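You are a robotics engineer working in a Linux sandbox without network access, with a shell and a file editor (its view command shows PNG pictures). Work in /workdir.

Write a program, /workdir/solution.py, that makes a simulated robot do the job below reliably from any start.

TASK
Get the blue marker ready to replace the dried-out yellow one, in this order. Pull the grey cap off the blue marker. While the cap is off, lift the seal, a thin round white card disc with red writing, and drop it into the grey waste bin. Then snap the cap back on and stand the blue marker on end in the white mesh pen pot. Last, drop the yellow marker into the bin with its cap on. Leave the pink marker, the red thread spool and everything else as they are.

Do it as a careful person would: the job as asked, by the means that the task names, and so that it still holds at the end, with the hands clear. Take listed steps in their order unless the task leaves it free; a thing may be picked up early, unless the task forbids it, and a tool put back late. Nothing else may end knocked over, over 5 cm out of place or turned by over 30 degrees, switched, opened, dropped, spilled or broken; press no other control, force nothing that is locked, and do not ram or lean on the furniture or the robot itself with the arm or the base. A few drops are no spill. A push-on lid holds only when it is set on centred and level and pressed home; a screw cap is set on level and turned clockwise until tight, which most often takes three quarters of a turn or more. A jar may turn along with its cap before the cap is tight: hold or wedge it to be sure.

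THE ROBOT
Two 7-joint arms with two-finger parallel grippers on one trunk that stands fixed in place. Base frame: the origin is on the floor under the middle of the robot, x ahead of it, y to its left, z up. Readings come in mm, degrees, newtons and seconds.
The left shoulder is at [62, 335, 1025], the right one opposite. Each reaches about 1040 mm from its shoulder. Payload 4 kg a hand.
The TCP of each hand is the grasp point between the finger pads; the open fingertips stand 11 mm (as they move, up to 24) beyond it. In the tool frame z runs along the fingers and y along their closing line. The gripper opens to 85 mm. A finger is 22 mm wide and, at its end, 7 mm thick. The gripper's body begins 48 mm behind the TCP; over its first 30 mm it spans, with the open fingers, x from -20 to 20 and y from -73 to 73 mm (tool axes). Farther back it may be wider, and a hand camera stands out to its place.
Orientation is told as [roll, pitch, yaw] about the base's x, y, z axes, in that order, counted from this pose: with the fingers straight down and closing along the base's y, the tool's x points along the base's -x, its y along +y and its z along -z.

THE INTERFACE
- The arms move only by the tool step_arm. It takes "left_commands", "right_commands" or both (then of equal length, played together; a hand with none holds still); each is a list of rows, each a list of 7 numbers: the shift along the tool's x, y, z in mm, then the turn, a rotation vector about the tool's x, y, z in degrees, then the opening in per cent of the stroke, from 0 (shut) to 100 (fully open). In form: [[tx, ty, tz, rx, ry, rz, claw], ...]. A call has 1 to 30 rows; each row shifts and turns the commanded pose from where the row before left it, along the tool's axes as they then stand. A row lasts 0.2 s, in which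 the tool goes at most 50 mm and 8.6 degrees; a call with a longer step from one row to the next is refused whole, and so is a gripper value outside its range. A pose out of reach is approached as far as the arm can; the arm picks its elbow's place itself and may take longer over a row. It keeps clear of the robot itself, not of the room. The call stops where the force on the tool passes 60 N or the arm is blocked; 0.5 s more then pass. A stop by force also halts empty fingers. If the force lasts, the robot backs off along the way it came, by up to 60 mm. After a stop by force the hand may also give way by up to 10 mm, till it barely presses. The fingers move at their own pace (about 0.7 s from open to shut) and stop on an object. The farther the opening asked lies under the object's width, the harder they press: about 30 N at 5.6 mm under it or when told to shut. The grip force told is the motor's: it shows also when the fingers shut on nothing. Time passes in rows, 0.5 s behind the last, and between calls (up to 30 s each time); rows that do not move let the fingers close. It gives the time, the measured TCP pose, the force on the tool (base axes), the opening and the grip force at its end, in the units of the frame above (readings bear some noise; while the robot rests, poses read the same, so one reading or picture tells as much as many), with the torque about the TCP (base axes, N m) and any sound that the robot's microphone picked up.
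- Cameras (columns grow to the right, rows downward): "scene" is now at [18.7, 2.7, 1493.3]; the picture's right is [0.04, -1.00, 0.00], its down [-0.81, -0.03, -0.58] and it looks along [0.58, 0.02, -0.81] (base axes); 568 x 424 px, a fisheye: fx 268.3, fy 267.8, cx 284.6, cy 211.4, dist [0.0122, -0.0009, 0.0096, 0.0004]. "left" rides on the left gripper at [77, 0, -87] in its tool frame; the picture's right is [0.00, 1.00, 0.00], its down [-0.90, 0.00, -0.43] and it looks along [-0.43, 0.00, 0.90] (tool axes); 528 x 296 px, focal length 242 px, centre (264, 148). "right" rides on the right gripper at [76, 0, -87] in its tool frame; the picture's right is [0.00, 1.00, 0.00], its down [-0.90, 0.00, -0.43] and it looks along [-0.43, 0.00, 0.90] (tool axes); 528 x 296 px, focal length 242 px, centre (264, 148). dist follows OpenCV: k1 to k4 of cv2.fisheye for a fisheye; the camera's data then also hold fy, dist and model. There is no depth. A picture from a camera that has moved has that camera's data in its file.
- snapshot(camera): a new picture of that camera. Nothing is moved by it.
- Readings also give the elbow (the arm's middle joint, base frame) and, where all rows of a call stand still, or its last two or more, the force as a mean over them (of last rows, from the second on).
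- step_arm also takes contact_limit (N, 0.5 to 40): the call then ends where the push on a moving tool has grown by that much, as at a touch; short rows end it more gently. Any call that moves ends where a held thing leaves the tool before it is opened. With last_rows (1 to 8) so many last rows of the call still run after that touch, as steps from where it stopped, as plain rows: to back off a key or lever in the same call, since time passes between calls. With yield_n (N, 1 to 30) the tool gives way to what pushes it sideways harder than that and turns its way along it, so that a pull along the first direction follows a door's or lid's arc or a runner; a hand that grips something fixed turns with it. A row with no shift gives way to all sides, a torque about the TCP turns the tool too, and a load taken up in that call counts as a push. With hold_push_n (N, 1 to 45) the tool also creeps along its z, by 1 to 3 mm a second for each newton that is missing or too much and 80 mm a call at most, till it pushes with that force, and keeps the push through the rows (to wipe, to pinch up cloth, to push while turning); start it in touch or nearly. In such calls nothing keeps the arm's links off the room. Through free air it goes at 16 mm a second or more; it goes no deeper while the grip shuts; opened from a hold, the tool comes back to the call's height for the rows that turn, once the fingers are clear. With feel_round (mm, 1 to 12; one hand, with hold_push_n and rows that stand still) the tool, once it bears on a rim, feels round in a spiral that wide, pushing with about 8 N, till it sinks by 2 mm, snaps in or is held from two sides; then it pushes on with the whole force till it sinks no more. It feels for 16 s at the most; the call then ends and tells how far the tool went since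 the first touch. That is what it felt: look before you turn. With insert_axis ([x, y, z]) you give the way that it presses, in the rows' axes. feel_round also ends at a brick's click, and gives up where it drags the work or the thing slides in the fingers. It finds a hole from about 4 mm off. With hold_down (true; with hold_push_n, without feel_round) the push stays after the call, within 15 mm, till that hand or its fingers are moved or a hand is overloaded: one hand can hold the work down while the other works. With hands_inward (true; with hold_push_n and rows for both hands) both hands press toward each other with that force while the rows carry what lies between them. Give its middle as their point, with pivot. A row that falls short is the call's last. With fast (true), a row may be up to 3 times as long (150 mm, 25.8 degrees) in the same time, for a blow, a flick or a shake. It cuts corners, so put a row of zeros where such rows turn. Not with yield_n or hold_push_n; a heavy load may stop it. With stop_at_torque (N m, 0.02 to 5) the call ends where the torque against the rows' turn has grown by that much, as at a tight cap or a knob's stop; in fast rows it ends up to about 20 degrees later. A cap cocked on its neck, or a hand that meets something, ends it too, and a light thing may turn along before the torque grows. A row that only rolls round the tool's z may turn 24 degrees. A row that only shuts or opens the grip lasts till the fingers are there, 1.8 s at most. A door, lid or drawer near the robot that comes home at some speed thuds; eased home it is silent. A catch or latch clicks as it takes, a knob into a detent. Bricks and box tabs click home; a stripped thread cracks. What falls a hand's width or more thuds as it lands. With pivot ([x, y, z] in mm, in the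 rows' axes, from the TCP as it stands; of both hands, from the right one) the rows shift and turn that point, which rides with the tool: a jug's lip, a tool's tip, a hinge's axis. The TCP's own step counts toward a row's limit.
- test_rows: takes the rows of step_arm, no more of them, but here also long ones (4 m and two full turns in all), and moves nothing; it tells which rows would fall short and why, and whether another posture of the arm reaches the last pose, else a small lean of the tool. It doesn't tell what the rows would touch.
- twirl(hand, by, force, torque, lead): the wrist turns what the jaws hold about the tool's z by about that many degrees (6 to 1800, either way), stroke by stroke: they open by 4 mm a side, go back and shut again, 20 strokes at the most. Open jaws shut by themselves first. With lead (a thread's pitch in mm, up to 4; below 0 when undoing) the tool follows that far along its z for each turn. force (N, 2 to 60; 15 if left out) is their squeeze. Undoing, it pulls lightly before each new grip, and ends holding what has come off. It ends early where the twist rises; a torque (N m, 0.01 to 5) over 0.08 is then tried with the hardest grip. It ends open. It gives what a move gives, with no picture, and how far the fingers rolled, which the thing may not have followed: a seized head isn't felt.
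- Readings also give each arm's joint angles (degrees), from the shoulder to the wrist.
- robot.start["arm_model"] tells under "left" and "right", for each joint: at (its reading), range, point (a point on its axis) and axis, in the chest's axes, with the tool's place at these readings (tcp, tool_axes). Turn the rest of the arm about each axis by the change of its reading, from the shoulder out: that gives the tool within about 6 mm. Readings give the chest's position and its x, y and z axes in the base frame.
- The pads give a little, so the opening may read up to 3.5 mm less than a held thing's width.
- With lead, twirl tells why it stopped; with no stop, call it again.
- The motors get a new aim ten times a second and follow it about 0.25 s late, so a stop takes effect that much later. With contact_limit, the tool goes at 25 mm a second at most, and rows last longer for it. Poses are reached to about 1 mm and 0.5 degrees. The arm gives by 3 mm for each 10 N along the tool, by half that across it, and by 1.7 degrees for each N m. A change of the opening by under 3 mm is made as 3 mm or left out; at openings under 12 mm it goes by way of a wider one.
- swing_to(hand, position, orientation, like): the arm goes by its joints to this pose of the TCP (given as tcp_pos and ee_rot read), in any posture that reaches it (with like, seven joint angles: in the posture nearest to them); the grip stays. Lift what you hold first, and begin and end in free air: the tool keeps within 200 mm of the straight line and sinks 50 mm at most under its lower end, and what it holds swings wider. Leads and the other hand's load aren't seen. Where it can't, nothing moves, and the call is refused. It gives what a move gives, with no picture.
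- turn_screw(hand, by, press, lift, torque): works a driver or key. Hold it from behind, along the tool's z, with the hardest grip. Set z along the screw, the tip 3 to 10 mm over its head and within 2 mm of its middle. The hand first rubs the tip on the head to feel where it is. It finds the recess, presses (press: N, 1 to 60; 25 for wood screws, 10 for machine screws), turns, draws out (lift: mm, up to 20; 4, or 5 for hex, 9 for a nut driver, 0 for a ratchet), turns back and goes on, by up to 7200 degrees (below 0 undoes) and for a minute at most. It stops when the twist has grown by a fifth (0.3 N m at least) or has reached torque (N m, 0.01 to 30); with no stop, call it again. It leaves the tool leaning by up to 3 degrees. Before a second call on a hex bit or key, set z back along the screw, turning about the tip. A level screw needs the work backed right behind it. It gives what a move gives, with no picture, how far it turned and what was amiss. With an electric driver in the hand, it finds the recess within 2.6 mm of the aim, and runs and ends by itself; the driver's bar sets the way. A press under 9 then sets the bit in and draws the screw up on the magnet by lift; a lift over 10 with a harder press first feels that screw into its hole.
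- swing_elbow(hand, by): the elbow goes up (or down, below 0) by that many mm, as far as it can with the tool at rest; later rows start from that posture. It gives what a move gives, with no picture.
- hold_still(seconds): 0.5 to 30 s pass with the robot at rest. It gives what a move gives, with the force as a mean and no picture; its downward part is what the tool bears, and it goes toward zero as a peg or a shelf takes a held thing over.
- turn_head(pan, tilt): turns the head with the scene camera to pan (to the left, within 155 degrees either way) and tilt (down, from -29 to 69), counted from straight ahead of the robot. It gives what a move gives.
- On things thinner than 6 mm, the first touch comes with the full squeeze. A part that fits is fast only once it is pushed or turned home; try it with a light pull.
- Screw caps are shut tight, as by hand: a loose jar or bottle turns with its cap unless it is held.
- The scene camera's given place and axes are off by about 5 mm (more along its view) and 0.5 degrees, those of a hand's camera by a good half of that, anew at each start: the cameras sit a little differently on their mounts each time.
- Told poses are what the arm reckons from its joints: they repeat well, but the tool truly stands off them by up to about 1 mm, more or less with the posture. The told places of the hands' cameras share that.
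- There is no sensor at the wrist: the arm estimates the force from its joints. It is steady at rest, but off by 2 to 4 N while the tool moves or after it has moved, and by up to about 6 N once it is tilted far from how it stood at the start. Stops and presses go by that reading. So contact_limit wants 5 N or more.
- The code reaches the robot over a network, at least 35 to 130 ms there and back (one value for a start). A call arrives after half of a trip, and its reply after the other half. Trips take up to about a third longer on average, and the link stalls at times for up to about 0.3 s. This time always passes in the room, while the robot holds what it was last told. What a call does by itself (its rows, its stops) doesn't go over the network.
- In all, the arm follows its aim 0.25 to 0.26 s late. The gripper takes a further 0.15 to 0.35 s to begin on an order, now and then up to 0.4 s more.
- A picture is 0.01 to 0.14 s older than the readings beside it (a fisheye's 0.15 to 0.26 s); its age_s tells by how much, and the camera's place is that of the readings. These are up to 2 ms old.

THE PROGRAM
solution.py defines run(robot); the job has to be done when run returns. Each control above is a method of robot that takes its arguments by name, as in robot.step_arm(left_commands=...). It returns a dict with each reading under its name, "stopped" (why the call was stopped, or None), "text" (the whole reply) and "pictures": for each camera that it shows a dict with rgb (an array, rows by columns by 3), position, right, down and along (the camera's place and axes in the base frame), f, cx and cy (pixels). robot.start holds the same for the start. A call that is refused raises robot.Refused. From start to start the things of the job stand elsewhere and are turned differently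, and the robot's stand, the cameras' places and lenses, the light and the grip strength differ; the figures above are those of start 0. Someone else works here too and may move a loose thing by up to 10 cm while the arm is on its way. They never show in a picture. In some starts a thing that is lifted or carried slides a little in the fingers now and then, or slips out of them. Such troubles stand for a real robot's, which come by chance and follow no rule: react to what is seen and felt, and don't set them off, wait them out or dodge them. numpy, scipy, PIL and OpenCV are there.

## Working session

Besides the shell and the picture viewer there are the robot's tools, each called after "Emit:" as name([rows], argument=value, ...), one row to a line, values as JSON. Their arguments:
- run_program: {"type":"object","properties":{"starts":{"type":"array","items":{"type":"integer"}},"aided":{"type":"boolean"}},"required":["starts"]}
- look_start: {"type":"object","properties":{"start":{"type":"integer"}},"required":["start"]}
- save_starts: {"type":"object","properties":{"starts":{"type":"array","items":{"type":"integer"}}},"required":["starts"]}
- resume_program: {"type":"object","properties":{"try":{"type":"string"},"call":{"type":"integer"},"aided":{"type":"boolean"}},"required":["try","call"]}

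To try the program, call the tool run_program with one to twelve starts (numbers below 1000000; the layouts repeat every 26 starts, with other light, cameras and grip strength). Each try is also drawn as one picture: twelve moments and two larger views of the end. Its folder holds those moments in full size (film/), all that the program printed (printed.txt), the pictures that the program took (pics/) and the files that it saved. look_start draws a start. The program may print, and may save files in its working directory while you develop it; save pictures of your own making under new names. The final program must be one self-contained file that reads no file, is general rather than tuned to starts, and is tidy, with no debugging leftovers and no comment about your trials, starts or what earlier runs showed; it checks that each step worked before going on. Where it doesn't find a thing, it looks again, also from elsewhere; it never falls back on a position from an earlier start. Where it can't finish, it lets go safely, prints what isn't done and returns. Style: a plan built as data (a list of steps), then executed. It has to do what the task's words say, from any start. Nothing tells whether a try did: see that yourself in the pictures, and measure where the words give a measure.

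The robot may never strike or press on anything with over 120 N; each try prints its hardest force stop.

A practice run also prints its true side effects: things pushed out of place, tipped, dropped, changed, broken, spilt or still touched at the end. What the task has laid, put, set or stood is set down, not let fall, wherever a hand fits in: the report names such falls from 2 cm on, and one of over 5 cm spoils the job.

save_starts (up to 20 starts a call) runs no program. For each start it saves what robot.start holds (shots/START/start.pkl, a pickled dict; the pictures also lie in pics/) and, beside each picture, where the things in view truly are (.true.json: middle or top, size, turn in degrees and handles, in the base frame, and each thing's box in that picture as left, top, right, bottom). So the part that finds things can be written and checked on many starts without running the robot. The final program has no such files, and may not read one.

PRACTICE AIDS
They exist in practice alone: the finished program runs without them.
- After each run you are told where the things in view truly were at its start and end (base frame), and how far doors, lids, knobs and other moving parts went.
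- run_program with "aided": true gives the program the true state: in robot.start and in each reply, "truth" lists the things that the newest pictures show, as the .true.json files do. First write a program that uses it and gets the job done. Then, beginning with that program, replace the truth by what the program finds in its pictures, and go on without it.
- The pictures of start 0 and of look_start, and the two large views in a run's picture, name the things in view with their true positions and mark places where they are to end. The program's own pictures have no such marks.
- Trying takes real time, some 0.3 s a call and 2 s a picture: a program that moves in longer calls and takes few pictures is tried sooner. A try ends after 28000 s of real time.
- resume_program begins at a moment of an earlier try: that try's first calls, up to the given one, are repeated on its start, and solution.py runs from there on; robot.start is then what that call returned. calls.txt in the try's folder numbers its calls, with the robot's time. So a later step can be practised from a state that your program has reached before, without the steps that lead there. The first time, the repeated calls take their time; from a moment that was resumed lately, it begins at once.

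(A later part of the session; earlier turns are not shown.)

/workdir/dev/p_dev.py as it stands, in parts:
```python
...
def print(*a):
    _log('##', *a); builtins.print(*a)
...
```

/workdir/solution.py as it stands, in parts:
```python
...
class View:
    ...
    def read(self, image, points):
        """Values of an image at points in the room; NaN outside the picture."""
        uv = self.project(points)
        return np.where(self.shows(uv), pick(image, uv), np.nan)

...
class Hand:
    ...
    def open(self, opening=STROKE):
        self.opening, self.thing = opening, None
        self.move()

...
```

```bash
cd /workdir && sed -n 930,1395p solution.py
```

```text
                raise
            self.unwind(hand)
            return self.travel(hand, goal)
        hand.move(*route)

    def unwind(self, hand):
        """Out of an awkward posture: rise as high as the arm can, drawing in if it is stretched, and swing home."""
        inward, risen = towards(heading_of(SHOULDERS[hand.side] - hand.pose.place)), hand.aloft(hand.pose)
        heights = np.linspace(HIGH_FLIGHT + 80, BIN_RIM, 4)
        routes = [[risen.at_least(z)] for z in heights]
        routes += [[hand.pose.raised(up), risen.shifted(by / 2 * inward), risen.at_least(z).shifted(by * inward)]
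                   for up in (40, 10) for by in (120, 240) for z in heights[::3]]

        def room(route):
            return clearance(hand.balls(), route[0].way_through(route, 20), self.obstacles())

        hand.move(*self.choose(hand, routes, lambda route: route, room, ample=10))
        hand.swing_home()

    def go_home(self, hand):
        if hand.pose is not HOME[hand.side]:
            self.travel(hand, HOME[hand.side])
            hand.swing_home()

    def let_go(self, hand):
        """Open the fingers a little, draw them back from what they held, and open them wide."""
        hand.open(AJAR)
        hand.move(hand.pose.withdrawn(70), step=20)
        hand.open()

    def set_down(self, hand, pose):
        self.travel(hand, pose.raised(40))
        hand.move(pose, step=4, touch=8)
        self.let_go(hand)

    def stand_back(self, hand):
        """Put down what the hand holds, and take the hand clear."""
        if hand.holding and hand.pose.place[2] > hand.picked_up_at.place[2] + 5:
            self.set_down(hand, hand.picked_up_at)
        elif hand.opening < STROKE:
            self.let_go(hand)
        self.go_home(hand)

    # ----- handling markers

    def take(self, hand, name, grip, from_afar=True):
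        """Come down on a lying marker or cap, watching it on the way, and grip it. Gives the last picture."""
        rod = self.locate(name, hand)
        if from_afar:
            self.travel(hand, grip.over(rod, CAP_LENGTH / 2) if name == "cap" else grip.over(rod))
            self.watch(name, hand, whole=True)
            hand.move(grip.on(self.known[name]).raised(35))
        else:
            self.travel(hand, grip.on(rod).raised(35))
        view = self.watch(name, hand)
        pose = grip.on(self.known[name])
        hand.opening = AJAR
        hand.move(pose.raised(25), pose.raised(18))
        if hand.move(pose, step=5, touch=12):
            raise Trouble(f"the fingers met something at the {NAMES[name]}")
        hand.shut(name, rod_balls(grip, name))
        if not 12 < hand.width < 19:
            raise Trouble(f"the fingers missed the {NAMES[name]}")
        return view

    def carry_grip(self, hand, name, spot=None):
        """A grip about the marker's middle, with room for the hand there and at the spot it goes to."""
        rods = [self.known[name]] + ([spot] if spot else [])

        def route(grip):
            stops = [grip.on(rod).raised(up) for rod in rods for up in (130, 0, 130)]
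            return [hand.aloft(hand.pose), HUB[hand.side], grip.over(rods[0]), *stops[1:]]

        def room(grip):
            poses = [grip.on(rod).raised(up) for rod in rods for up in (0, 50, 110)]
            return min(clearance(hand.balls(AJAR), poses, self.obstacles(but=[name])),
                       clearance(hand.balls(STROKE), poses[1:3], self.obstacles(but=[name])))

        return self.choose(hand, CARRY_GRIPS, route, room)

    def room_for_hands(self, rod):
        """How much room both hands have at the blue marker, if it lay so."""
        if abs(wrap(rod.heading + 90)) > 25 or np.any(np.abs(rod.shoulder - WORK_CENTRE)[:2] > WORK_HALF):
            return -np.inf
        left = np.vstack([self.left.balls(AJAR), rod_balls(BARREL_GRIP, "blue")])
        others = self.obstacles(but=["blue"])
        return min(clearance(left, [BARREL_GRIP.on(rod)], others),
                   clearance(self.right.balls(AJAR), [CAP_GRIP.on(rod), waiting_pose(rod)], others))

    def work_spot(self):
        """A bare stretch of table where the blue marker can lie between the two hands."""
        view, rod = self.overview(), self.known["blue"]
        shifts = np.mgrid[-10:11, -10:11, 0:1].reshape(3, -1).T * [*WORK_HALF, 0] / 10.1
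        spots = [Rod(WORK_CENTRE + shift, -90.0) for shift in sorted(shifts, key=np.linalg.norm)]
        for least in (25, 10):
            for spot in spots:
                if self.room_for_hands(spot) > least and is_bare(view, spot, rod):
                    return spot
        raise Trouble("there is no room to work on the blue marker")

    def make_room(self):
        """Lay the blue marker elsewhere if the hands can't work on it where it is."""
        rod = self.locate("blue", self.left)
        self.glance(self.overview())
        if self.room_for_hands(rod) > 6:
            return
        self.go_home(self.right)
        spot = self.work_spot()
        hand = self.left if self.right.holding or rod.middle[1] > -100 else self.right
        try:
            grip = self.carry_grip(hand, "blue", spot)
        except Trouble:
            hand = self.other(hand)
            if hand.holding:
                raise
            grip = self.carry_grip(hand, "blue", spot)
        self.take(hand, "blue", grip)
        del self.known["blue"]
        self.set_down(hand, grip.on(spot))
        self.known["blue"] = spot
        self.go_home(hand)

    def pull_cap(self):
        right = self.right
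        self.take(right, "blue", CAP_GRIP, from_afar=False)
        self.seat = self.cap_gap()[0]
        gripped, axis = right.pose, self.known["blue"].axis
        right.move(gripped.shifted(20 * axis), step=3)
        right.move(gripped.shifted(PULL * axis), step=8)
        if not nib_shows(self.watch("blue", right), "blue", self.known["blue"]):
            raise Trouble("the cap is still on")
        right.thing, right.load, right.picked_up_at = "cap", rod_balls(CAP_GRIP, "cap"), right.pose

    def cap_gap(self):
        """Where the barrel's shoulder is from the held cap: ahead, aside, and its angle to the cap."""
        view = self.watch("blue", self.right)
        rod, heading = self.known["blue"], heading_of(view.tool_axes[:, 0])
        ahead = (rod.shoulder - view.tcp) @ towards(heading)
        aside = (rod.at(10) - view.tcp) @ towards(heading + 90)
        return ahead, aside, wrap(rod.heading + 180 - heading)

    def line_up_cap(self, gap, lift):
        """Bring the cap onto the barrel's axis, that far short of its seat."""
        right = self.right
        for _ in range(4):
            ahead, aside, angle = self.cap_gap()
            heading = heading_of(right.pose.axes[:, 0])
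            if max(abs(ahead - self.seat - gap) / 5, abs(aside), abs(angle) / 2) < 0.4:
                return
            nib = right.pose.place + (ahead - 10) * towards(heading) + aside * towards(heading + 90)
            place = nib - (self.seat + gap - 10) * towards(heading + angle)
            right.move(Pose(at_height(place, GRIP_HEIGHT + lift), tool_axes(heading + angle, CAP_GRIP.dip)), step=5)

    def press_cap_on(self, lift):
        """One go at pushing the cap home, that much higher than the barrel. Tells whether it holds a light pull."""
        left, right = self.left, self.right
        if lift:
            left.move(Pose(at_height(left.pose.place, GRIP_HEIGHT + max(-lift, 0)), left.pose.axes))
        for gap in (30, 15):
            self.line_up_cap(gap, max(lift, 0))
        ahead = towards(heading_of(right.pose.axes[:, 0]))
        seated = right.pose.shifted(15 * ahead)
        for beyond in range(0, 37, 6):
            right.move(seated.shifted(beyond * ahead), step=2)
            span = (left.measured.place - right.measured.place) @ ahead
            jammed = beyond >= 6 and span > (left.pose.place - seated.place) @ ahead + 6
            if jammed or "snap" in right.readings["text"]:
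                break
        right.move(seated, step=3)
        pressed = self.cap_gap()[0]
        right.move(seated.shifted(-5 * ahead), step=2)
        pulled = self.cap_gap()[0]
        holds = pressed - self.seat < 7 and pulled - pressed < 2.5
        right.move(seated if holds else seated.shifted(-PULL * ahead), step=3)
        return holds

    # ----- the pen pot

    def hover_by_pot(self):
        """Look down at the pot from beside it, on the side toward where the marker lay."""
        def pose_for(pot):
            bearing = heading_of(pot - SHOULDERS["right"])
            beside = pot + np.copysign(70, self.right.picked_up_at.place[0] - pot[0]) * towards(bearing)
            return Pose(at_height(beside, POT_RIM + 160), tool_axes(bearing + 110, 100))

        return self.sight("pot", self.right, pose_for), self.known["pot"]

    def lower_into_pot(self):
        right, (view, pot) = self.right, self.hover_by_pot()
        axis = CAP_GRIP.in_hand(1) - CAP_GRIP.in_hand(0)
        droop, quality = droop_in_hand(view, "blue", CAP_GRIP.in_hand(CAP_LENGTH / 2), axis)
        if quality < GOOD_FIT:
            raise Trouble("the blue marker is not seen in the hand")
        right.move(upright_pose(pot, POT_RIM + 25, droop))
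        if right.move(upright_pose(pot, POT_RIM - 40, droop), step=5, touch=6):
            raise Trouble("the marker met the pot's rim")
        rim = find_pot_rim(right.look(), pot, 50)
        if rim is None or level_distance(rim, pot) > 25:
            raise Trouble("the pot has been moved")
        right.move(upright_pose(pot, TABLE + FLOOR_THICKNESS + 12, droop), step=10, touch=6)
        if not right.move(upright_pose(pot, TABLE - 12, droop), step=2, touch=5):
            raise Trouble("the marker does not reach the pot's floor")
        self.let_go(right)
        if not stands_in_pot(pot, right.look()):
            raise Trouble("the blue marker is not seen in the pot")

    def is_potted(self):
        """For a blue marker that was lost from sight: whether it stands in the pot after all."""
        if "blue" in self.known or self.right.holding:
            return False
        from_above, pot = self.hover_by_pot()
        self.right.move(upright_pose(pot, TABLE + 30).withdrawn(90))
        potted = stands_in_pot(pot, from_above, self.right.look())
        self.go_home(self.right)
        return potted

    # ----- the seal and the bin

    def look_at_seal(self):
        def pose_for(seal):
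            poses = [Pose(seal + 70 * UP, tool_axes(20, 60, 90)).withdrawn(20)]
            poses *= on_spool(seal) and self.searches["seal"] % 2
            poses += [Pose(LOW_FLIGHT * UP, tool_axes(-90, dip)).aimed_at(seal + [12, 0, 0]) for dip in (90, 105, 120)]
            return self.choose(self.left, poses, lambda pose: [HUB["left"], pose],
                               lambda pose: clearance(self.left.balls(), [pose], self.obstacles()))

        view = self.sight("seal", self.left, pose_for)
        if on_spool(self.known["seal"]):
            self.known["spool"] = self.known["seal"]
        return view

    def drag_track(self, seal, x):
        """The way of a fingertip that draws the seal toward that x, round the other things.

        A seal that is propped up on the yellow marker follows the finger only along that marker.
        """
        card, fingers = np.array([[0, 0, 0, SEAL_RADIUS - 3]]), self.left.balls(0)
        everything, all_but_yellow = self.obstacles(), self.obstacles(but=["yellow"])

        def way_by(*corners):
            return Pose(seal, np.eye(3)).way_through([Pose(seal + corner, np.eye(3)) for corner in corners], 8)

        def card_room(way):
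            return min(clearance(card, way[3:] or way, all_but_yellow),
                       clearance(card, way[10:] or way[-1:], everything))

        if self.is_propped(seal):
            ways = [way_by(DRAG * towards(self.known["yellow"].heading + turn)) for turn in (-25, 25, -155, 155)]
        else:
            ways = [way_by((ahead, k * aside, 0), (x - seal[0], k * aside, 0))
                    for aside in range(0, 170, 6) for k in (-1, 1) for ahead in (0, 24)]
        ways = sorted(ways, key=lambda way: way[-1].place[0] / 50 + len(way) - 1.5 * min(card_room(way), 15))[:4]
        touches = [(0, 0, 0)] + [(-9, 0, 0), (9, 0, 0), (0, -9, 0), (0, 9, 0)] * bool(seal[0] - x > DRAG + 20)
        options = [(card_room(way), [fingertip_pose(pose.place + touch, dip) for pose in way])
                   for way in ways for touch in touches for dip in (90, 105, 120)]
        _, track = self.choose(self.left, options, lambda option: [option[1][0], option[1][-1]],
                               lambda option: min(4 * option[0], clearance(fingers, option[1], all_but_yellow)))
        return track[:1 + int(DRAG / 8)]

    def is_propped(self, seal):
        yellow = self.locate("yellow", self.left).at(np.linspace(-BARREL_LENGTH, CAP_LENGTH, 30))
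        return min(level_distance(seal, point) for point in yellow) < SEAL_RADIUS + 3

    def slide_seal(self, x):
        """Put a fingertip on the lying seal and draw it a stretch of the way to that x."""
        left, seal = self.left, self.known["seal"]
        start, *stretch = self.drag_track(seal, x)
        left.open(0)
        self.travel(left, start.raised(30))
        touched = left.move(start.raised(18), start.raised(-6), step=2, touch=6)
        height = left.pose.place[2] - start.place[2]
        if not touched or height > 2 * ROD_RADIUS + 2:
            raise Trouble("the fingertip does not come down on the seal")
        left.stroke(*(pose.raised(height) for pose in [start] * 3 + stretch), force=5)
        self.known["seal"] = seal + stretch[-1].place - start.place
        left.open()

    def free_seal(self):
        """See to it that the seal's rim stands free of its spool or the table. Gives the reach of that support."""
        for _ in range(10):
            view, seal = self.look_at_seal(), self.known["seal"]
            if on_spool(seal):
                return SPOOL_RADIUS
            self.glance(view)
            edge = find_table_edge(view, seal)
            if edge is None:
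                raise Trouble("the table's edge is not seen")
            goal = edge + SEAL_RADIUS - OVERHANG
            if seal[0] - goal < 3.5:
                return max(seal[0] - edge, 5)
            self.slide_seal(goal - 3)
        raise Trouble("the seal does not slide to the table's edge")

    def pinch_seal(self):
        """Take the seal by its two faces."""
        support = self.free_seal()
        left, seal = self.left, self.known["seal"]
        opening = AJAR_AT_SPOOL if on_spool(seal) else AJAR_AT_EDGE

        def room(route):
            return clearance(left.balls(opening), route[1:], self.obstacles(but=["seal", "spool"] * on_spool(seal)))

        routes = [pinch_route(seal, support, heading) for heading in (20, 0, -20, 40, -40)]
        route = self.choose(left, routes, lambda route: route, room, ample=10)
        left.opening, pose = opening, route[-1]
        left.move(*route[:3])
        if on_spool(seal) and not spool_shows(left.look(), seal, slack=10):
            raise Trouble("the seal has been moved")
        left.move(*route[3:], step=6)
        left.shut("seal", [(*(seal - pose.place) @ pose.axes, SEAL_RADIUS + 8)])
        del self.known["seal"]
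        over_bare_table = pose.place + ([-60, -25, 50] if on_spool(seal) else [55, 0, 70])
        left.move(pose.raised(15), Pose(over_bare_table, tool_axes(20, 32, 90)),
                  Pose(over_bare_table + 55 * UP, tool_axes(20, 40, 90)), step=30)
        if not left.holding:
            raise Trouble("the fingers missed the seal")

    def carry_seal(self):
        """Take the seal over the bin's mouth without standing it on edge, where the arm allows that."""
        over = at_height(self.locate("bin", self.left), HIGH_FLIGHT)
        poses = (Pose(over, tool_axes(heading, dip, 90)) for dip in (40, 50, 60) for heading in (20, -10, 50, -40))
        pose = next((pose for pose in poses if self.left.reaches([pose])), None)
        if pose:
            self.travel(self.left, pose)

    def hover_over_bin(self):
        def pose_for(place):
            return Pose(at_height(place, HIGH_FLIGHT), tool_axes(heading_of(place - SHOULDERS["left"]), 80, 90))

        return self.sight("bin", self.left, pose_for)

    def drop_into_bin(self):
        left, name = self.left, self.left.holding
        self.hover_over_bin()
        above = Pose(at_height(self.known["bin"], HIGH_FLIGHT), left.pose.axes)
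        left.move(above, above.raised(BIN_RIM + 20 - HIGH_FLIGHT))
        left.open()
        left.move(above)
        if not self.is_binned(name):
            raise Trouble(f"the {NAMES[name]} is not seen in the bin")

    def is_binned(self, name):
        """For a thing that is neither held nor known to lie elsewhere: whether it is seen in the bin."""
        if name in self.known or self.left.holding:
            return False
        return lies_in_bin(name, self.hover_over_bin(), self.known["bin"])

    # ----- the steps

    def survey(self):
        for hand in (self.right, self.left):
            hand.open()
            hand.swing_home()
        for name, hand in (("bin", self.left), ("pot", self.right), ("blue", self.right),
                           ("yellow", self.left), ("seal", self.left)):
            self.locate(name, hand)
        if on_spool(self.known["seal"]):
            self.known["spool"] = self.known["seal"]

    def uncap(self):
        self.make_room()
        view = self.take(self.left, "blue", BARREL_GRIP)
        if self.seat is None or not nib_shows(view, "blue", self.known["blue"]):
            self.pull_cap()
        self.let_go(self.left)

    def bin_seal(self):
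        if not self.is_binned("seal"):
            if not self.left.holding:
                self.pinch_seal()
                self.carry_seal()
            self.drop_into_bin()

    def recap(self):
        left, right = self.left, self.right

        def cap_is_waiting():
            rod = self.known.get("blue")
            return rod is not None and level_distance(waiting_pose(rod).place, right.pose.place) < 15

        self.go_home(left)
        if not right.holding:
            self.stand_back(right)
            self.take(right, "cap", CAP_GRIP)
            del self.known["cap"]
        if not cap_is_waiting():
            self.go_home(right)
        self.make_room()
        self.take(left, "blue", BARREL_GRIP)
        if not cap_is_waiting():
            self.travel(right, waiting_pose(self.known["blue"]).raised(15))
            right.move(waiting_pose(self.known["blue"]), step=3)
        if not any(map(self.press_cap_on, (0, -1.3, 1.3))):
            self.let_go(right)
            raise Trouble("the cap does not snap on")
        right.thing, right.load, right.picked_up_at = "blue", rod_balls(CAP_GRIP, "blue"), right.pose
        self.let_go(left)

    def stand_in_pot(self):
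        self.go_home(self.left)
        if not self.is_potted():
            if not self.right.holding:
                self.make_room()
                self.take(self.right, "blue", CAP_GRIP)
            self.known.pop("blue", None)
            self.lower_into_pot()
        self.go_home(self.right)

    def bin_yellow(self):
        left = self.left
        if not self.is_binned("yellow"):
            if not left.holding:
                self.locate("yellow", left)
                self.glance(left.look())
                self.take(left, "yellow", self.carry_grip(left, "yellow"))
                del self.known["yellow"]
            self.drop_into_bin()
        self.go_home(left)


@dataclass(frozen=True)
class Step:
    """A part of the job, and the things that stay in the hands between its tries."""
    aim: str
    action: object
    keep: tuple = ()
    tries: int = 8


PLAN = [
    Step("find the things", Job.survey, tries=2),
    Step("pull the cap off the blue marker", Job.uncap),
    Step("drop the seal into the bin", Job.bin_seal, keep=("seal", "cap"), tries=10),
    Step("snap the cap back on", Job.recap, keep=("cap",)),
    Step("stand the blue marker in the pen pot", Job.stand_in_pot),
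    Step("drop the yellow marker into the bin", Job.bin_yellow, keep=("yellow",)),
]


def succeeds(aim, action):
    try:
        action()
        return True
    except Exception as trouble:
        print(f"Could not {aim}: {trouble}.")
        return False


def clear_hands(job, keep=()):
    for hand in (job.right, job.left):
        if hand.holding not in keep:
            succeeds(f"take the {hand.side} hand clear", partial(job.stand_back, hand))


def run(robot):
    job = Job(robot)
    for number, step in enumerate(PLAN):
        for _ in range(step.tries):
            if succeeds(step.aim, partial(step.action, job)):
                break
            clear_hands(job, step.keep)
        else:
            clear_hands(job)
            print("Not done:", "; ".join(left_over.aim for left_over in PLAN[number:]) + ".")
            return
    print("The job is done.")
```

```bash
cd /workdir/dev && mkdir -p bak8 && cp p_*.py bak8/ && cp ../solution.py bak8/solution.py && python - <<'E'
import ast,re
s=open('../solution.py').read()
t=ast.parse(s)
names=set()
for n in ast.walk(t):
    if isinstance(n,(ast.FunctionDef,ast.ClassDef)): names.add(n.name)
for n in t.body:
    if isinstance(n,ast.Assign):
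        for x in ast.walk(n.targets[0]):
            if isinstance(x,ast.Name): names.add(x.id)
print([n for n in names if len(re.findall(r'\b'+n+r'\b',s))<2])
E
md5sum ../solution.py; ls /workdir
```

```text
[]
40a4fd756475659f285a33729a16c56d  ../solution.py
dev
pics
runs
shots
solution.py
start0
tab.py
```

Emit:
run_program(starts=[600,601,602,603,604,605,606,607,608,609,610,611], aided=false)

```text
start 600: the program ran to its end; ended at 170 s after 154 calls; force stops 0; side effects: none; picture: runs/047_start600/film.png
truly, at the start (base frame, mm): marker middle [550.0, -102.0, 768.0], turned -90.0 degrees; round greeting topper middle [550.0, 40.0, 803.0], turned -90.0 degrees; pen pot top [620.0, -282.0, 764.0], turned 6.0 degrees; marker middle [530.0, 138.0, 768.0], turned -90.0 degrees
truly, at the end (base frame, mm): marker middle [619.0, -284.0, 829.0], turned 116.0 degrees; round greeting topper middle [498.0, 469.0, 764.0], turned -71.0 degrees; bin top [519.0, 449.0, 764.0], turned -174.0 degrees; pen pot top [620.0, -282.0, 764.0], turned 6.0 degrees; marker middle [547.0, 453.0, 772.0], turned 82.0 degrees; marker cap middle [619.0, -284.0, 886.0], turned 116.0 degrees; waste bin middle [519.0, 449.0, 895.0], turned -174.0 degrees; pen pot middle [620.0, -282.0, 809.0], turned 6.0 degrees
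truly, parts that move: gift box lip turns from 0 (shut) to 36 (open) degrees: -0 at the start, -0 to -0 on the way, -0 at the end; tapered flap turns from 90 (shut) to -2 (open) degrees: -2 at the start, -2 to -2 on the way, -2 at the end; gift box side turns from 0 (shut) to 10 (open) degrees: 0 at the start, 0 to 0 on the way, 0 at the end; square flap turns from 90 (shut) to 6 (open) degrees: 6 at the start, 6 to 6 on the way, 6 at the end; gift box lip turns from 0 (shut) to 36 (open) degrees: -0 at the start, -0 to -0 on the way, -0 at the end; rhinestone pack end turns from -30 (shut) to 30 (open) degrees: 16.5 at the start, 16.5 to 16.5 on the way, 16.5 at the end; gift box lip turns from 0 (shut) to 36 (open) degrees: -0 at the start, -0 to -0 on the way, -0 at the end; card blank front turns from 0 (shut) to 150 (open) degrees: 30 at the start, 30 to 30 on the way, 30 at the end
The job is done.

start 601: the program ran to its end; ended at 187 s after 148 calls; force stops 0; side effects: none; picture: runs/047_start601/film.png
truly, at the start (base frame, mm): marker middle [600.0, -152.0, 768.0], turned -90.0 degrees; round greeting topper middle [600.0, -10.0, 803.0], turned -90.0 degrees; pen pot top [683.0, -312.0, 764.0], turned 104.0 degrees; marker middle [580.0, 88.0, 768.0], turned -90.0 degrees
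truly, at the end (base frame, mm): marker middle [680.0, -312.0, 829.0], turned 112.0 degrees; round greeting topper middle [482.0, 395.0, 764.0], turned -83.0 degrees; bin top [525.0, 383.0, 764.0], turned 86.0 degrees; pen pot top [683.0, -312.0, 764.0], turned 104.0 degrees; marker middle [530.0, 381.0, 772.0], turned -79.0 degrees; waste bin middle [525.0, 383.0, 895.0], turned 86.0 degrees; marker cap middle [680.0, -312.0, 886.0], turned 112.0 degrees; pen pot middle [683.0, -312.0, 809.0], turned 104.0 degrees
truly, parts that move: gift box lip turns from 0 (shut) to 36 (open) degrees: -0 at the start, -0 to -0 on the way, -0 at the end; tapered flap turns from 90 (shut) to -2 (open) degrees: -2 at the start, -2 to -2 on the way, -2 at the end; square flap turns from 90 (shut) to 6 (open) degrees: 6 at the start, 6 to 6 on the way, 6 at the end; gift box side turns from 0 (shut) to 10 (open) degrees: 0 at the start, 0 to 0 on the way, 0 at the end; gift box lip turns from 0 (shut) to 36 (open) degrees: -0 at the start, -0 to -0 on the way, -0 at the end; rhinestone pack end turns from -30 (shut) to 30 (open) degrees: 16.5 at the start, 16.5 to 16.5 on the way, 16.5 at the end; card blank front turns from 0 (shut) to 150 (open) degrees: 30 at the start, 30 to 30 on the way, 30 at the end
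The job is done.

start 602: the program ran to its end; ended at 154 s after 127 calls; force stops 0; side effects: none; picture: runs/047_start602/film.png
truly, at the start (base frame, mm): marker middle [650.0, -202.0, 768.0], turned -90.0 degrees; round greeting topper middle [650.0, -60.0, 803.0], turned -90.0 degrees; pen pot top [505.0, -462.0, 764.0], turned -9.0 degrees; marker middle [630.0, 38.0, 768.0], turned -90.0 degrees; waste bin middle [567.0, 264.0, 895.0], turned 92.0 degrees
truly, at the end (base frame, mm): marker middle [506.0, -464.0, 829.0], turned 94.0 degrees; round greeting topper middle [548.0, 286.0, 764.0], turned -108.0 degrees; bin top [567.0, 264.0, 764.0], turned 92.0 degrees; pen pot top [505.0, -462.0, 764.0], turned -9.0 degrees; marker middle [618.0, 256.0, 772.0], turned 169.0 degrees; marker cap middle [506.0, -464.0, 886.0], turned 94.0 degrees; waste bin middle [567.0, 264.0, 895.0], turned 92.0 degrees; pen pot middle [505.0, -462.0, 809.0], turned -9.0 degrees
truly, parts that move: gift box lip turns from 0 (shut) to 36 (open) degrees: -0 at the start, -0 to -0 on the way, -0 at the end; tapered flap turns from 90 (shut) to -2 (open) degrees: -2 at the start, -2 to -2 on the way, -2 at the end; gift box side turns from 0 (shut) to 10 (open) degrees: 0 at the start, 0 to 0 on the way, 0 at the end; square flap turns from 90 (shut) to 6 (open) degrees: 6 at the start, 6 to 6 on the way, 6 at the end; rhinestone pack end turns from -30 (shut) to 30 (open) degrees: 16.5 at the start, 16.5 to 16.5 on the way, 16.5 at the end; gift box lip turns from 0 (shut) to 36 (open) degrees: -0 at the start, -0 to -0 on the way, -0 at the end; gift box lip turns from 0 (shut) to 36 (open) degrees: -0 at the start, -0 to -0 on the way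, -0 at the end; card blank front turns from 0 (shut) to 150 (open) degrees: 30 at the start, 30 to 30 on the way, 30 at the end
The job is done.

start 603: the program ran to its end; ended at 140 s after 127 calls; force stops 0; side effects: none; picture: runs/047_start603/film.png
truly, at the start (base frame, mm): marker middle [550.0, -152.0, 768.0], turned -90.0 degrees; round greeting topper middle [550.0, -10.0, 803.0], turned -90.0 degrees; pen pot top [466.0, -568.0, 764.0], turned -17.0 degrees; marker middle [530.0, 88.0, 768.0], turned -90.0 degrees; waste bin middle [485.0, 383.0, 895.0], turned -107.0 degrees
truly, at the end (base frame, mm): marker middle [469.0, -563.0, 829.0], turned 80.0 degrees; round greeting topper middle [490.0, 409.0, 764.0], turned -98.0 degrees; bin top [485.0, 383.0, 764.0], turned -107.0 degrees; pen pot top [466.0, -568.0, 764.0], turned -17.0 degrees; marker middle [530.0, 392.0, 772.0], turned 131.0 degrees; marker cap middle [469.0, -563.0, 886.0], turned 80.0 degrees; waste bin middle [485.0, 383.0, 895.0], turned -107.0 degrees; pen pot middle [466.0, -568.0, 809.0], turned -17.0 degrees
truly, parts that move: gift box lip turns from 0 (shut) to 36 (open) degrees: -0 at the start, -0 to -0 on the way, -0 at the end; tapered flap turns from 90 (shut) to -2 (open) degrees: -2 at the start, -2 to -2 on the way, -2 at the end; gift box side turns from 0 (shut) to 10 (open) degrees: 0 at the start, 0 to 0 on the way, 0 at the end; square flap turns from 90 (shut) to 6 (open) degrees: 6 at the start, 6 to 6 on the way, 6 at the end; rhinestone pack end turns from -30 (shut) to 30 (open) degrees: 16.5 at the start, 16.5 to 16.5 on the way, 16.5 at the end; gift box lip turns from 0 (shut) to 36 (open) degrees: -0 at the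 start, -0 to -0 on the way, -0 at the end; card blank front turns from 0 (shut) to 150 (open) degrees: 30 at the start, 30 to 30 on the way, 30 at the end
The job is done.

start 604: the program ran to its end; ended at 180 s after 161 calls; force stops 0; side effects: none; picture: runs/047_start604/film.png
truly, at the start (base frame, mm): marker middle [650.0, -202.0, 768.0], turned -90.0 degrees; round greeting topper middle [650.0, -60.0, 803.0], turned -90.0 degrees; pen pot top [588.0, -550.0, 764.0], turned -170.0 degrees; marker middle [630.0, 38.0, 768.0], turned -90.0 degrees
truly, at the end (base frame, mm): marker middle [591.0, -552.0, 829.0], turned 88.0 degrees; round greeting topper middle [578.0, 304.0, 764.0], turned -111.0 degrees; bin top [602.0, 283.0, 764.0], turned 172.0 degrees; pen pot top [588.0, -550.0, 764.0], turned -170.0 degrees; marker middle [609.0, 279.0, 772.0], turned -93.0 degrees; marker cap middle [591.0, -552.0, 886.0], turned 88.0 degrees; waste bin middle [602.0, 283.0, 895.0], turned 172.0 degrees; pen pot middle [588.0, -550.0, 809.0], turned -170.0 degrees
truly, parts that move: gift box lip turns from 0 (shut) to 36 (open) degrees: -0 at the start, -0 to -0 on the way, -0 at the end; tapered flap turns from 90 (shut) to -2 (open) degrees: -2 at the start, -2 to -2 on the way, -2 at the end; gift box side turns from 0 (shut) to 10 (open) degrees: 0 at the start, 0 to 0 on the way, 0 at the end; square flap turns from 90 (shut) to 6 (open) degrees: 6 at the start, 6 to 6 on the way, 6 at the end; rhinestone pack end turns from -30 (shut) to 30 (open) degrees: 16.5 at the start, 16.5 to 16.5 on the way, 16.5 at the end; gift box lip turns from 0 (shut) to 36 (open) degrees: -0 at the start, -0 to -0 on the way, -0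 at the end; gift box lip turns from 0 (shut) to 36 (open) degrees: -0 at the start, -0 to -0 on the way, -0 at the end; card blank front turns from 0 (shut) to 150 (open) degrees: 30 at the start, 30 to 30 on the way, 30 at the end
Could not stand the blue marker in the pen pot: the blue marker is not seen in the hand.
The job is done.

start 605: the program ran to its end; ended at 139 s after 130 calls; force stops 0; side effects: none; picture: runs/047_start605/film.png
truly, at the start (base frame, mm): marker middle [650.0, -202.0, 768.0], turned -90.0 degrees; round greeting topper middle [650.0, -60.0, 803.0], turned -90.0 degrees; pen pot top [721.0, -440.0, 764.0], turned 158.0 degrees; marker middle [630.0, 38.0, 768.0], turned -90.0 degrees
truly, at the end (base frame, mm): marker middle [721.0, -440.0, 829.0], turned 101.0 degrees; round greeting topper middle [631.0, 354.0, 764.0], turned -104.0 degrees; bin top [620.0, 330.0, 764.0], turned 174.0 degrees; pen pot top [721.0, -440.0, 764.0], turned 158.0 degrees; marker middle [624.0, 325.0, 772.0], turned -92.0 degrees; waste bin middle [620.0, 330.0, 895.0], turned 174.0 degrees; marker cap middle [721.0, -440.0, 886.0], turned 101.0 degrees; pen pot middle [721.0, -440.0, 809.0], turned 158.0 degrees
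truly, parts that move: gift box lip turns from 0 (shut) to 36 (open) degrees: -0 at the start, -0 to -0 on the way, -0 at the end; tapered flap turns from 90 (shut) to -2 (open) degrees: -2 at the start, -2 to -2 on the way, -2 at the end; gift box side turns from 0 (shut) to 10 (open) degrees: 0 at the start, 0 to 0 on the way, 0 at the end; square flap turns from 90 (shut) to 6 (open) degrees: 6 at the start, 6 to 6 on the way, 6 at the end; rhinestone pack end turns from -30 (shut) to 30 (open) degrees: 16.5 at the start, 16.5 to 16.5 on the way, 16.5 at the end; gift box lip turns from 0 (shut) to 36 (open) degrees: -0 at the start, -0 to -0 on the way, -0 at the end; gift box lip turns from 0 (shut) to 36 (open) degrees: -0 at the start, -0 to -0 on the way, -0 at the end
The job is done.

start 606: the program ran to its end; ended at 145 s after 133 calls; force stops 0; side effects: none; picture: runs/047_start606/film.png
truly, at the start (base frame, mm): marker middle [650.0, -102.0, 768.0], turned -90.0 degrees; round greeting topper middle [650.0, 40.0, 803.0], turned -90.0 degrees; pen pot top [638.0, -393.0, 764.0], turned -16.0 degrees; marker middle [630.0, 138.0, 768.0], turned -90.0 degrees
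truly, at the end (base frame, mm): marker middle [642.0, -395.0, 829.0], turned 104.0 degrees; round greeting topper middle [597.0, 383.0, 764.0], turned -98.0 degrees; bin top [617.0, 363.0, 764.0], turned -7.0 degrees; pen pot top [638.0, -393.0, 764.0], turned -16.0 degrees; marker middle [636.0, 358.0, 772.0], turned -3.0 degrees; marker cap middle [642.0, -395.0, 886.0], turned 104.0 degrees; waste bin middle [617.0, 363.0, 895.0], turned -7.0 degrees; pen pot middle [638.0, -393.0, 809.0], turned -16.0 degrees
truly, parts that move: gift box lip turns from 0 (shut) to 36 (open) degrees: -0 at the start, -0 to -0 on the way, -0 at the end; tapered flap turns from 90 (shut) to -2 (open) degrees: -2 at the start, -2 to -2 on the way, -2 at the end; gift box side turns from 0 (shut) to 10 (open) degrees: 0 at the start, 0 to 0 on the way, 0 at the end; square flap turns from 90 (shut) to 6 (open) degrees: 6 at the start, 6 to 6 on the way, 6 at the end; rhinestone pack end turns from -30 (shut) to 30 (open) degrees: 16.5 at the start, 16.5 to 16.5 on the way, 16.5 at the end; gift box lip turns from 0 (shut) to 36 (open) degrees: -0 at the start, -0 to -0 on the way, -0 at the end; gift box lip turns from 0 (shut) to 36 (open) degrees: -0 at the start, -0 to -0 on the way, -0 at the end; card blank front turns from 0 (shut) to 150 (open) degrees: 30 at the start, 30 to 30 on the way, 30 at the end
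The job is done.

start 607: the program ran to its end; ended at 198 s after 147 calls; force stops 0; side effects: none; picture: runs/047_start607/film.png
truly, at the start (base frame, mm): marker middle [600.0, -202.0, 768.0], turned -90.0 degrees; round greeting topper middle [600.0, -60.0, 803.0], turned -90.0 degrees; pen pot top [618.0, -430.0, 764.0], turned -127.0 degrees; marker middle [580.0, 38.0, 768.0], turned -90.0 degrees
truly, at the end (base frame, mm): marker middle [619.0, -431.0, 829.0], turned 100.0 degrees; round greeting topper middle [535.0, 384.0, 764.0], turned -60.0 degrees; bin top [526.0, 358.0, 764.0], turned 11.0 degrees; marker middle [546.0, 355.0, 772.0], turned 1.0 degrees; marker cap middle [619.0, -431.0, 886.0], turned 100.0 degrees; waste bin middle [526.0, 358.0, 895.0], turned 11.0 degrees; pen pot middle [618.0, -430.0, 809.0], turned -127.0 degrees
truly, parts that move: gift box lip turns from 0 (shut) to 36 (open) degrees: -0 at the start, -0 to -0 on the way, -0 at the end; tapered flap turns from 90 (shut) to -2 (open) degrees: -2 at the start, -2 to -2 on the way, -2 at the end; square flap turns from 90 (shut) to 6 (open) degrees: 6 at the start, 6 to 6 on the way, 6 at the end; gift box side turns from 0 (shut) to 10 (open) degrees: 0 at the start, 0 to 0 on the way, 0 at the end; gift box lip turns from 0 (shut) to 36 (open) degrees: -0 at the start, -0 to -0 on the way, -0 at the end; rhinestone pack end turns from -30 (shut) to 30 (open) degrees: 16.5 at the start, 16.5 to 16.5 on the way, 16.5 at the end; card blank front turns from 0 (shut) to 150 (open) degrees: 30 at the start, 30 to 30 on the way, 30 at the end; gift box lip turns from 0 (shut) to 36 (open) degrees: -0 at the start, -0 to -0 on the way,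 -0 at the end
The job is done.

start 608: the program ran to its end; ended at 155 s after 127 calls; force stops 0; side effects: none; picture: runs/047_start608/film.png
truly, at the start (base frame, mm): marker middle [600.0, -202.0, 768.0], turned -90.0 degrees; round greeting topper middle [600.0, -60.0, 803.0], turned -90.0 degrees; pen pot top [506.0, -520.0, 764.0], turned 114.0 degrees; marker middle [580.0, 38.0, 768.0], turned -90.0 degrees; waste bin middle [552.0, 284.0, 895.0], turned 90.0 degrees
truly, at the end (base frame, mm): marker middle [508.0, -522.0, 829.0], turned 87.0 degrees; round greeting topper middle [542.0, 310.0, 764.0], turned -111.0 degrees; bin top [552.0, 284.0, 764.0], turned 90.0 degrees; pen pot top [506.0, -520.0, 764.0], turned 114.0 degrees; marker middle [578.0, 280.0, 772.0], turned -7.0 degrees; marker cap middle [508.0, -522.0, 886.0], turned 88.0 degrees; waste bin middle [552.0, 284.0, 895.0], turned 90.0 degrees; pen pot middle [506.0, -520.0, 809.0], turned 114.0 degrees
truly, parts that move: gift box lip turns from 0 (shut) to 36 (open) degrees: -0 at the start, -0 to -0 on the way, -0 at the end; tapered flap turns from 90 (shut) to -2 (open) degrees: -2 at the start, -2 to -2 on the way, -2 at the end; gift box side turns from 0 (shut) to 10 (open) degrees: 0 at the start, 0 to 0 on the way, 0 at the end; square flap turns from 90 (shut) to 6 (open) degrees: 6 at the start, 6 to 6 on the way, 6 at the end; rhinestone pack end turns from -30 (shut) to 30 (open) degrees: 16.5 at the start, 16.5 to 16.5 on the way, 16.5 at the end; gift box lip turns from 0 (shut) to 36 (open) degrees: -0 at the start, -0 to -0 on the way, -0 at the end; gift box lip turns from 0 (shut) to 36 (open) degrees: -0 at the start, -0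 to -0 on the way, -0 at the end; card blank front turns from 0 (shut) to 150 (open) degrees: 30 at the start, 30 to 30 on the way, 30 at the end
The job is done.

start 609: the program ran to its end; ended at 194 s after 155 calls; force stops 0; side effects: none; picture: runs/047_start609/film.png
truly, at the start (base frame, mm): marker middle [550.0, -152.0, 768.0], turned -90.0 degrees; round greeting topper middle [550.0, -10.0, 803.0], turned -90.0 degrees; pen pot top [622.0, -380.0, 764.0], turned 112.0 degrees; marker middle [530.0, 88.0, 768.0], turned -90.0 degrees; waste bin middle [467.0, 322.0, 895.0], turned 173.0 degrees
truly, at the end (base frame, mm): marker middle [621.0, -377.0, 829.0], turned 106.0 degrees; round greeting topper middle [469.0, 345.0, 764.0], turned -77.0 degrees; bin top [467.0, 322.0, 764.0], turned 173.0 degrees; pen pot top [622.0, -380.0, 764.0], turned 112.0 degrees; marker middle [505.0, 320.0, 772.0], turned 179.0 degrees; marker cap middle [621.0, -377.0, 886.0], turned 105.0 degrees; waste bin middle [467.0, 322.0, 895.0], turned 173.0 degrees; pen pot middle [622.0, -380.0, 809.0], turned 112.0 degrees
truly, parts that move: gift box lip turns from 0 (shut) to 36 (open) degrees: -0 at the start, -0 to -0 on the way, -0 at the end; tapered flap turns from 90 (shut) to -2 (open) degrees: -2 at the start, -2 to -2 on the way, -2 at the end; square flap turns from 90 (shut) to 6 (open) degrees: 6 at the start, 6 to 6 on the way, 6 at the end; gift box side turns from 0 (shut) to 10 (open) degrees: 0 at the start, 0 to 0 on the way, 0 at the end; gift box lip turns from 0 (shut) to 36 (open) degrees: -0 at the start, -0 to -0 on the way, -0 at the end; rhinestone pack end turns from -30 (shut) to 30 (open) degrees: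 16.5 at the start, 16.5 to 16.5 on the way, 16.5 at the end; gift box lip turns from 0 (shut) to 36 (open) degrees: -0 at the start, -0 to -0 on the way, -0 at the end; card blank front turns from 0 (shut) to 150 (open) degrees: 30 at the start, 30 to 30 on the way, 30 at the end
The job is done.

start 610: the program ran to its end; ended at 317 s after 294 calls; force stops 0; side effects: none; picture: runs/047_start610/film.png
truly, at the start (base frame, mm): marker middle [600.0, -102.0, 768.0], turned -90.0 degrees; round greeting topper middle [600.0, 40.0, 803.0], turned -90.0 degrees; pen pot top [588.0, -411.0, 764.0], turned -15.0 degrees; marker middle [580.0, 138.0, 768.0], turned -90.0 degrees; waste bin middle [529.0, 345.0, 895.0], turned -95.0 degrees
truly, at the end (base frame, mm): marker middle [553.0, -300.0, 768.0], turned -165.0 degrees; pen pot top [588.0, -411.0, 764.0], turned -14.0 degrees; marker middle [580.0, 138.0, 768.0], turned -90.0 degrees; waste bin middle [529.0, 345.0, 895.0], turned -95.0 degrees; pen pot middle [588.0, -411.0, 809.0], turned -14.0 degrees; marker cap middle [568.0, -355.0, 768.0], turned -165.0 degrees
truly, parts that move: gift box lip turns from 0 (shut) to 36 (open) degrees: -0 at the start, -0 to -0 on the way, -0 at the end; tapered flap turns from 90 (shut) to -2 (open) degrees: -2 at the start, -2 to -2 on the way, -2 at the end; gift box side turns from 0 (shut) to 10 (open) degrees: 0 at the start, 0 to 0 on the way, 0 at the end; square flap turns from 90 (shut) to 6 (open) degrees: 6 at the start, 6 to 6 on the way, 6 at the end; rhinestone pack end turns from -30 (shut) to 30 (open) degrees: 16.5 at the start, 16.5 to 16.5 on the way, 16.5 at the end; gift box lip turns from 0 (shut) to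 36 (open) degrees: -0 at the start, -0 to -0 on the way, -0 at the end; gift box lip turns from 0 (shut) to 36 (open) degrees: -0 at the start, -0 to -0 on the way, -0 at the end
Could not stand the blue marker in the pen pot: stopped in row 4 (right hand): the held thing left the tool; the commanded pose is now the measured one.
Could not stand the blue marker in the pen pot: stopped in row 7 (right hand): the held thing left the tool; the commanded pose is now the measured one.
Could not stand the blue marker in the pen pot: the blue marker is not where it was.
Could not stand the blue marker in the pen pot: the blue marker is not where it was.
Could not stand the blue marker in the pen pot: the blue marker is not where it was.
Could not stand the blue marker in the pen pot: the blue marker is not where it was.
Could not stand the blue marker in the pen pot: the blue marker is not where it was.
Could not stand the blue marker in the pen pot: the blue marker is not where it was.
Not done: stand the blue marker in the pen pot; drop the yellow marker into the bin.

start 611: the program ran to its end; ended at 171 s after 153 calls; force stops 0; side effects: none; picture: runs/047_start611/film.png
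truly, at the start (base frame, mm): marker middle [600.0, -152.0, 768.0], turned -90.0 degrees; round greeting topper middle [600.0, -10.0, 803.0], turned -90.0 degrees; pen pot top [502.0, -540.0, 764.0], turned -93.0 degrees; marker middle [580.0, 88.0, 768.0], turned -90.0 degrees
truly, at the end (base frame, mm): marker middle [504.0, -541.0, 829.0], turned 40.0 degrees; round greeting topper middle [507.0, 398.0, 764.0], turned -103.0 degrees; bin top [538.0, 381.0, 764.0], turned -32.0 degrees; pen pot top [502.0, -540.0, 764.0], turned -93.0 degrees; marker middle [574.0, 381.0, 772.0], turned 2.0 degrees; marker cap middle [504.0, -541.0, 886.0], turned 40.0 degrees; waste bin middle [538.0, 381.0, 895.0], turned -32.0 degrees; pen pot middle [502.0, -540.0, 809.0], turned -93.0 degrees
truly, parts that move: gift box lip turns from 0 (shut) to 36 (open) degrees: -0 at the start, -0 to -0 on the way, -0 at the end; tapered flap turns from 90 (shut) to -2 (open) degrees: -2 at the start, -2 to -2 on the way, -2 at the end; gift box side turns from 0 (shut) to 10 (open) degrees: 0 at the start, 0 to 0 on the way, 0 at the end; square flap turns from 90 (shut) to 6 (open) degrees: 6 at the start, 6 to 6 on the way, 6 at the end; rhinestone pack end turns from -30 (shut) to 30 (open) degrees: 16.5 at the start, 16.5 to 16.5 on the way, 16.5 at the end; gift box lip turns from 0 (shut) to 36 (open) degrees: -0 at the start, -0 to -0 on the way, -0 at the end; card blank front turns from 0 (shut) to 150 (open) degrees: 30 at the start, 30 to 30 on the way, 30 at the end
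Could not stand the blue marker in the pen pot: stopped in row 5 (right hand): the held thing left the tool; the commanded pose is now the measured one.
The job is done.
```

View /workdir/runs/047_start610/film.png

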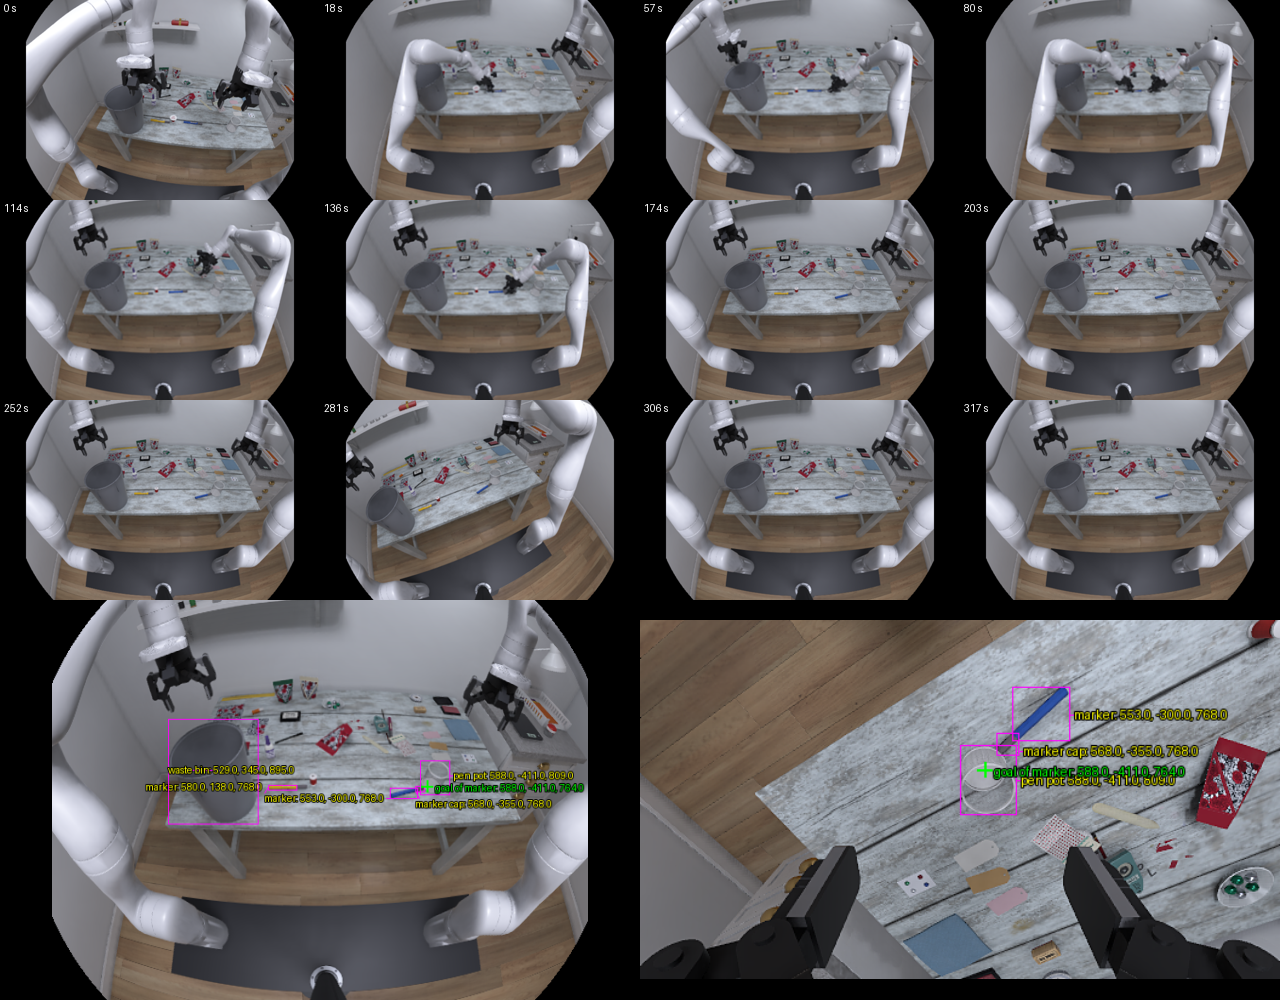

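```bash
cd /workdir/runs/047_start610; ls pics | grep png | tail -60 | tr '\n' ' '; echo; sed -n 95,200p calls.txt | cut -c1-170; cat /workdir/dev/t1.py | head -60; cat /workdir/dev/mont.py
```

```text
081_right.png 083_right.png 086_right.png 087_right.png 089_right.png 096_right.png 099_right.png 120_right.png 123_right.png 128_scene.png 130_scene.png 133_right.png 135_right.png 151_right.png 153_right.png 160_left.png 167_left.png 172_right.png 174_scene.png 176_scene.png 180_right.png 182_right.png 189_right.png 191_right.png 198_left.png 202_right.png 204_scene.png 206_scene.png 210_right.png 212_right.png 219_right.png 221_right.png 225_right.png 227_scene.png 229_scene.png 233_right.png 235_right.png 241_right.png 244_right.png 250_right.png 256_scene.png 258_scene.png 262_right.png 264_right.png 270_right.png 273_right.png 279_right.png 285_scene.png 287_scene.png 289_scene.png 293_right.png 295_right.png 301_right.png 304_right.png 306_right.png 312_scene.png 314_scene.png 316_scene.png 320_right.png 322_right.png 
95 110.6 s step_arm
96 112.0 s step_arm
97 113.8 s step_arm
98 113.9 s test_rows
99 116.5 s step_arm
100 117.4 s swing_to
101 117.5 s test_rows
102 119.6 s step_arm
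103 119.7 s snapshot
104 121.7 s step_arm
105 121.8 s snapshot
106 122.0 s test_rows
107 124.7 s step_arm
108 126.0 s swing_to
109 127.2 s turn_head
110 127.3 s snapshot
111 128.6 s turn_head
112 128.7 s snapshot
113 128.9 s test_rows
114 131.3 s step_arm
115 131.4 s snapshot
116 132.7 s step_arm
117 132.8 s snapshot
118 134.4 s step_arm
119 135.9 s step_arm
120 137.3 s step_arm
121 137.4 s test_rows
122 139.4 s step_arm
123 140.8 s step_arm
124 142.2 s step_arm
125 144.0 s step_arm
126 144.2 s test_rows
127 146.2 s step_arm
128 147.1 s swing_to
129 147.2 s test_rows
130 149.2 s step_arm
131 149.4 s snapshot
132 151.4 s step_arm
133 151.6 s snapshot
134 151.8 s test_rows
135 154.5 s step_arm
136 156.6 s swing_to
137 156.7 s test_rows
138 159.1 s step_arm
139 159.2 s snapshot
140 159.5 s test_rows
141 162.0 s step_arm
142 162.9 s swing_to
143 163.0 s test_rows
144 165.7 s step_arm
145 165.9 s snapshot
146 166.1 s test_rows
147 169.5 s step_arm
148 171.2 s swing_to
149 171.4 s snapshot
150 172.7 s turn_head
151 172.8 s snapshot
152 174.1 s turn_head
153 174.2 s snapshot
154 174.4 s test_rows
155 174.5 s test_rows
156 176.7 s step_arm
157 176.8 s snapshot
158 178.1 s step_arm
159 178.2 s snapshot
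160 178.6 s test_rows
161 181.0 s step_arm
162 181.9 s swing_to
163 182.0 s test_rows
164 184.1 s step_arm
165 184.2 s snapshot
166 186.2 s step_arm
167 186.3 s snapshot
168 186.6 s test_rows
169 189.9 s step_arm
170 191.9 s swing_to
171 192.0 s test_rows
172 195.0 s step_arm
173 195.2 s snapshot
174 195.4 s test_rows
175 198.8 s step_arm
176 200.4 s swing_to
177 200.7 s snapshot
178 202.0 s turn_head
179 202.1 s snapshot
180 203.3 s turn_head
181 203.5 s snapshot
182 203.7 s test_rows
183 203.8 s test_rows
184 206.7 s step_arm
185 206.8 s snapshot
186 208.0 s step_arm
187 208.1 s snapshot
188 208.5 s test_rows
189 211.8 s step_arm
190 212.6 s swing_to
191 212.8 s test_rows
192 214.8 s step_arm
193 214.9 s snapshot
194 217.6 s step_arm
195 217.8 s snapshot
196 218.0 s test_rows
197 221.3 s step_arm
198 223.3 s swing_to
199 223.4 s snapshot
200 224.9 s turn_head
exec(open('/workdir/dev/p_head.py').read()+open('/workdir/dev/p_vision.py').read()+open('/workdir/dev/p_motion.py').read()+open('/workdir/dev/p_job.py').read())
from lg import sheet,get
import time,glob,pickle
np.set_printoptions(precision=1,suppress=True,linewidth=190)
def L(run): return pickle.load(open(f'/workdir/runs/{run}/log.pkl','rb'))
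def N(run,n): return [l for l in L(run) if l['n']==n][0]
def VV(l): return View(l['pic'],l['mount'])
def truth(l,name,near=None):
    c=[np.array(x.get('centre',x.get('top')),float) for x in l['truth'] if x['name']==name]
    if not c: return None
    return c[0] if near is None else min(c,key=lambda p:np.linalg.norm(p-near))
def RUNS(*pre): return [d.split('/')[-2] for p in pre for d in sorted(glob.glob(f'/workdir/runs/{p}_*/log.pkl'))]
import sys,cv2,numpy as np
# usage: mont.py out scale cols files...
out,sc,cols=sys.argv[1],float(sys.argv[2]),int(sys.argv[3])
ims=[]
for f in sys.argv[4:]:
    crop=None
    if '@' in f: f,c=f.split('@'); crop=list(map(int,c.split(',')))
    im=cv2.imread(f)
    if crop: im=im[crop[1]:crop[3],crop[0]:crop[2]]
    im=cv2.resize(im,None,fx=sc,fy=sc,interpolation=cv2.INTER_CUBIC if sc>=1 else cv2.INTER_AREA)
    cv2.putText(im,'/'.join(f.split('/')[-3::2])[-30:],(3,12),0,0.42,(0,255,255),1)
    ims.append(im)
H=max(i.shape[0] for i in ims);W=max(i.shape[1] for i in ims)
ims=[cv2.copyMakeBorder(i,0,H-i.shape[0],0,W-i.shape[1],0) for i in ims]
while len(ims)%cols: ims.append(ims[0]*0)
cv2.imwrite(out,np.vstack([np.hstack(ims[i:i+cols]) for i in range(0,len(ims),cols)]))
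```

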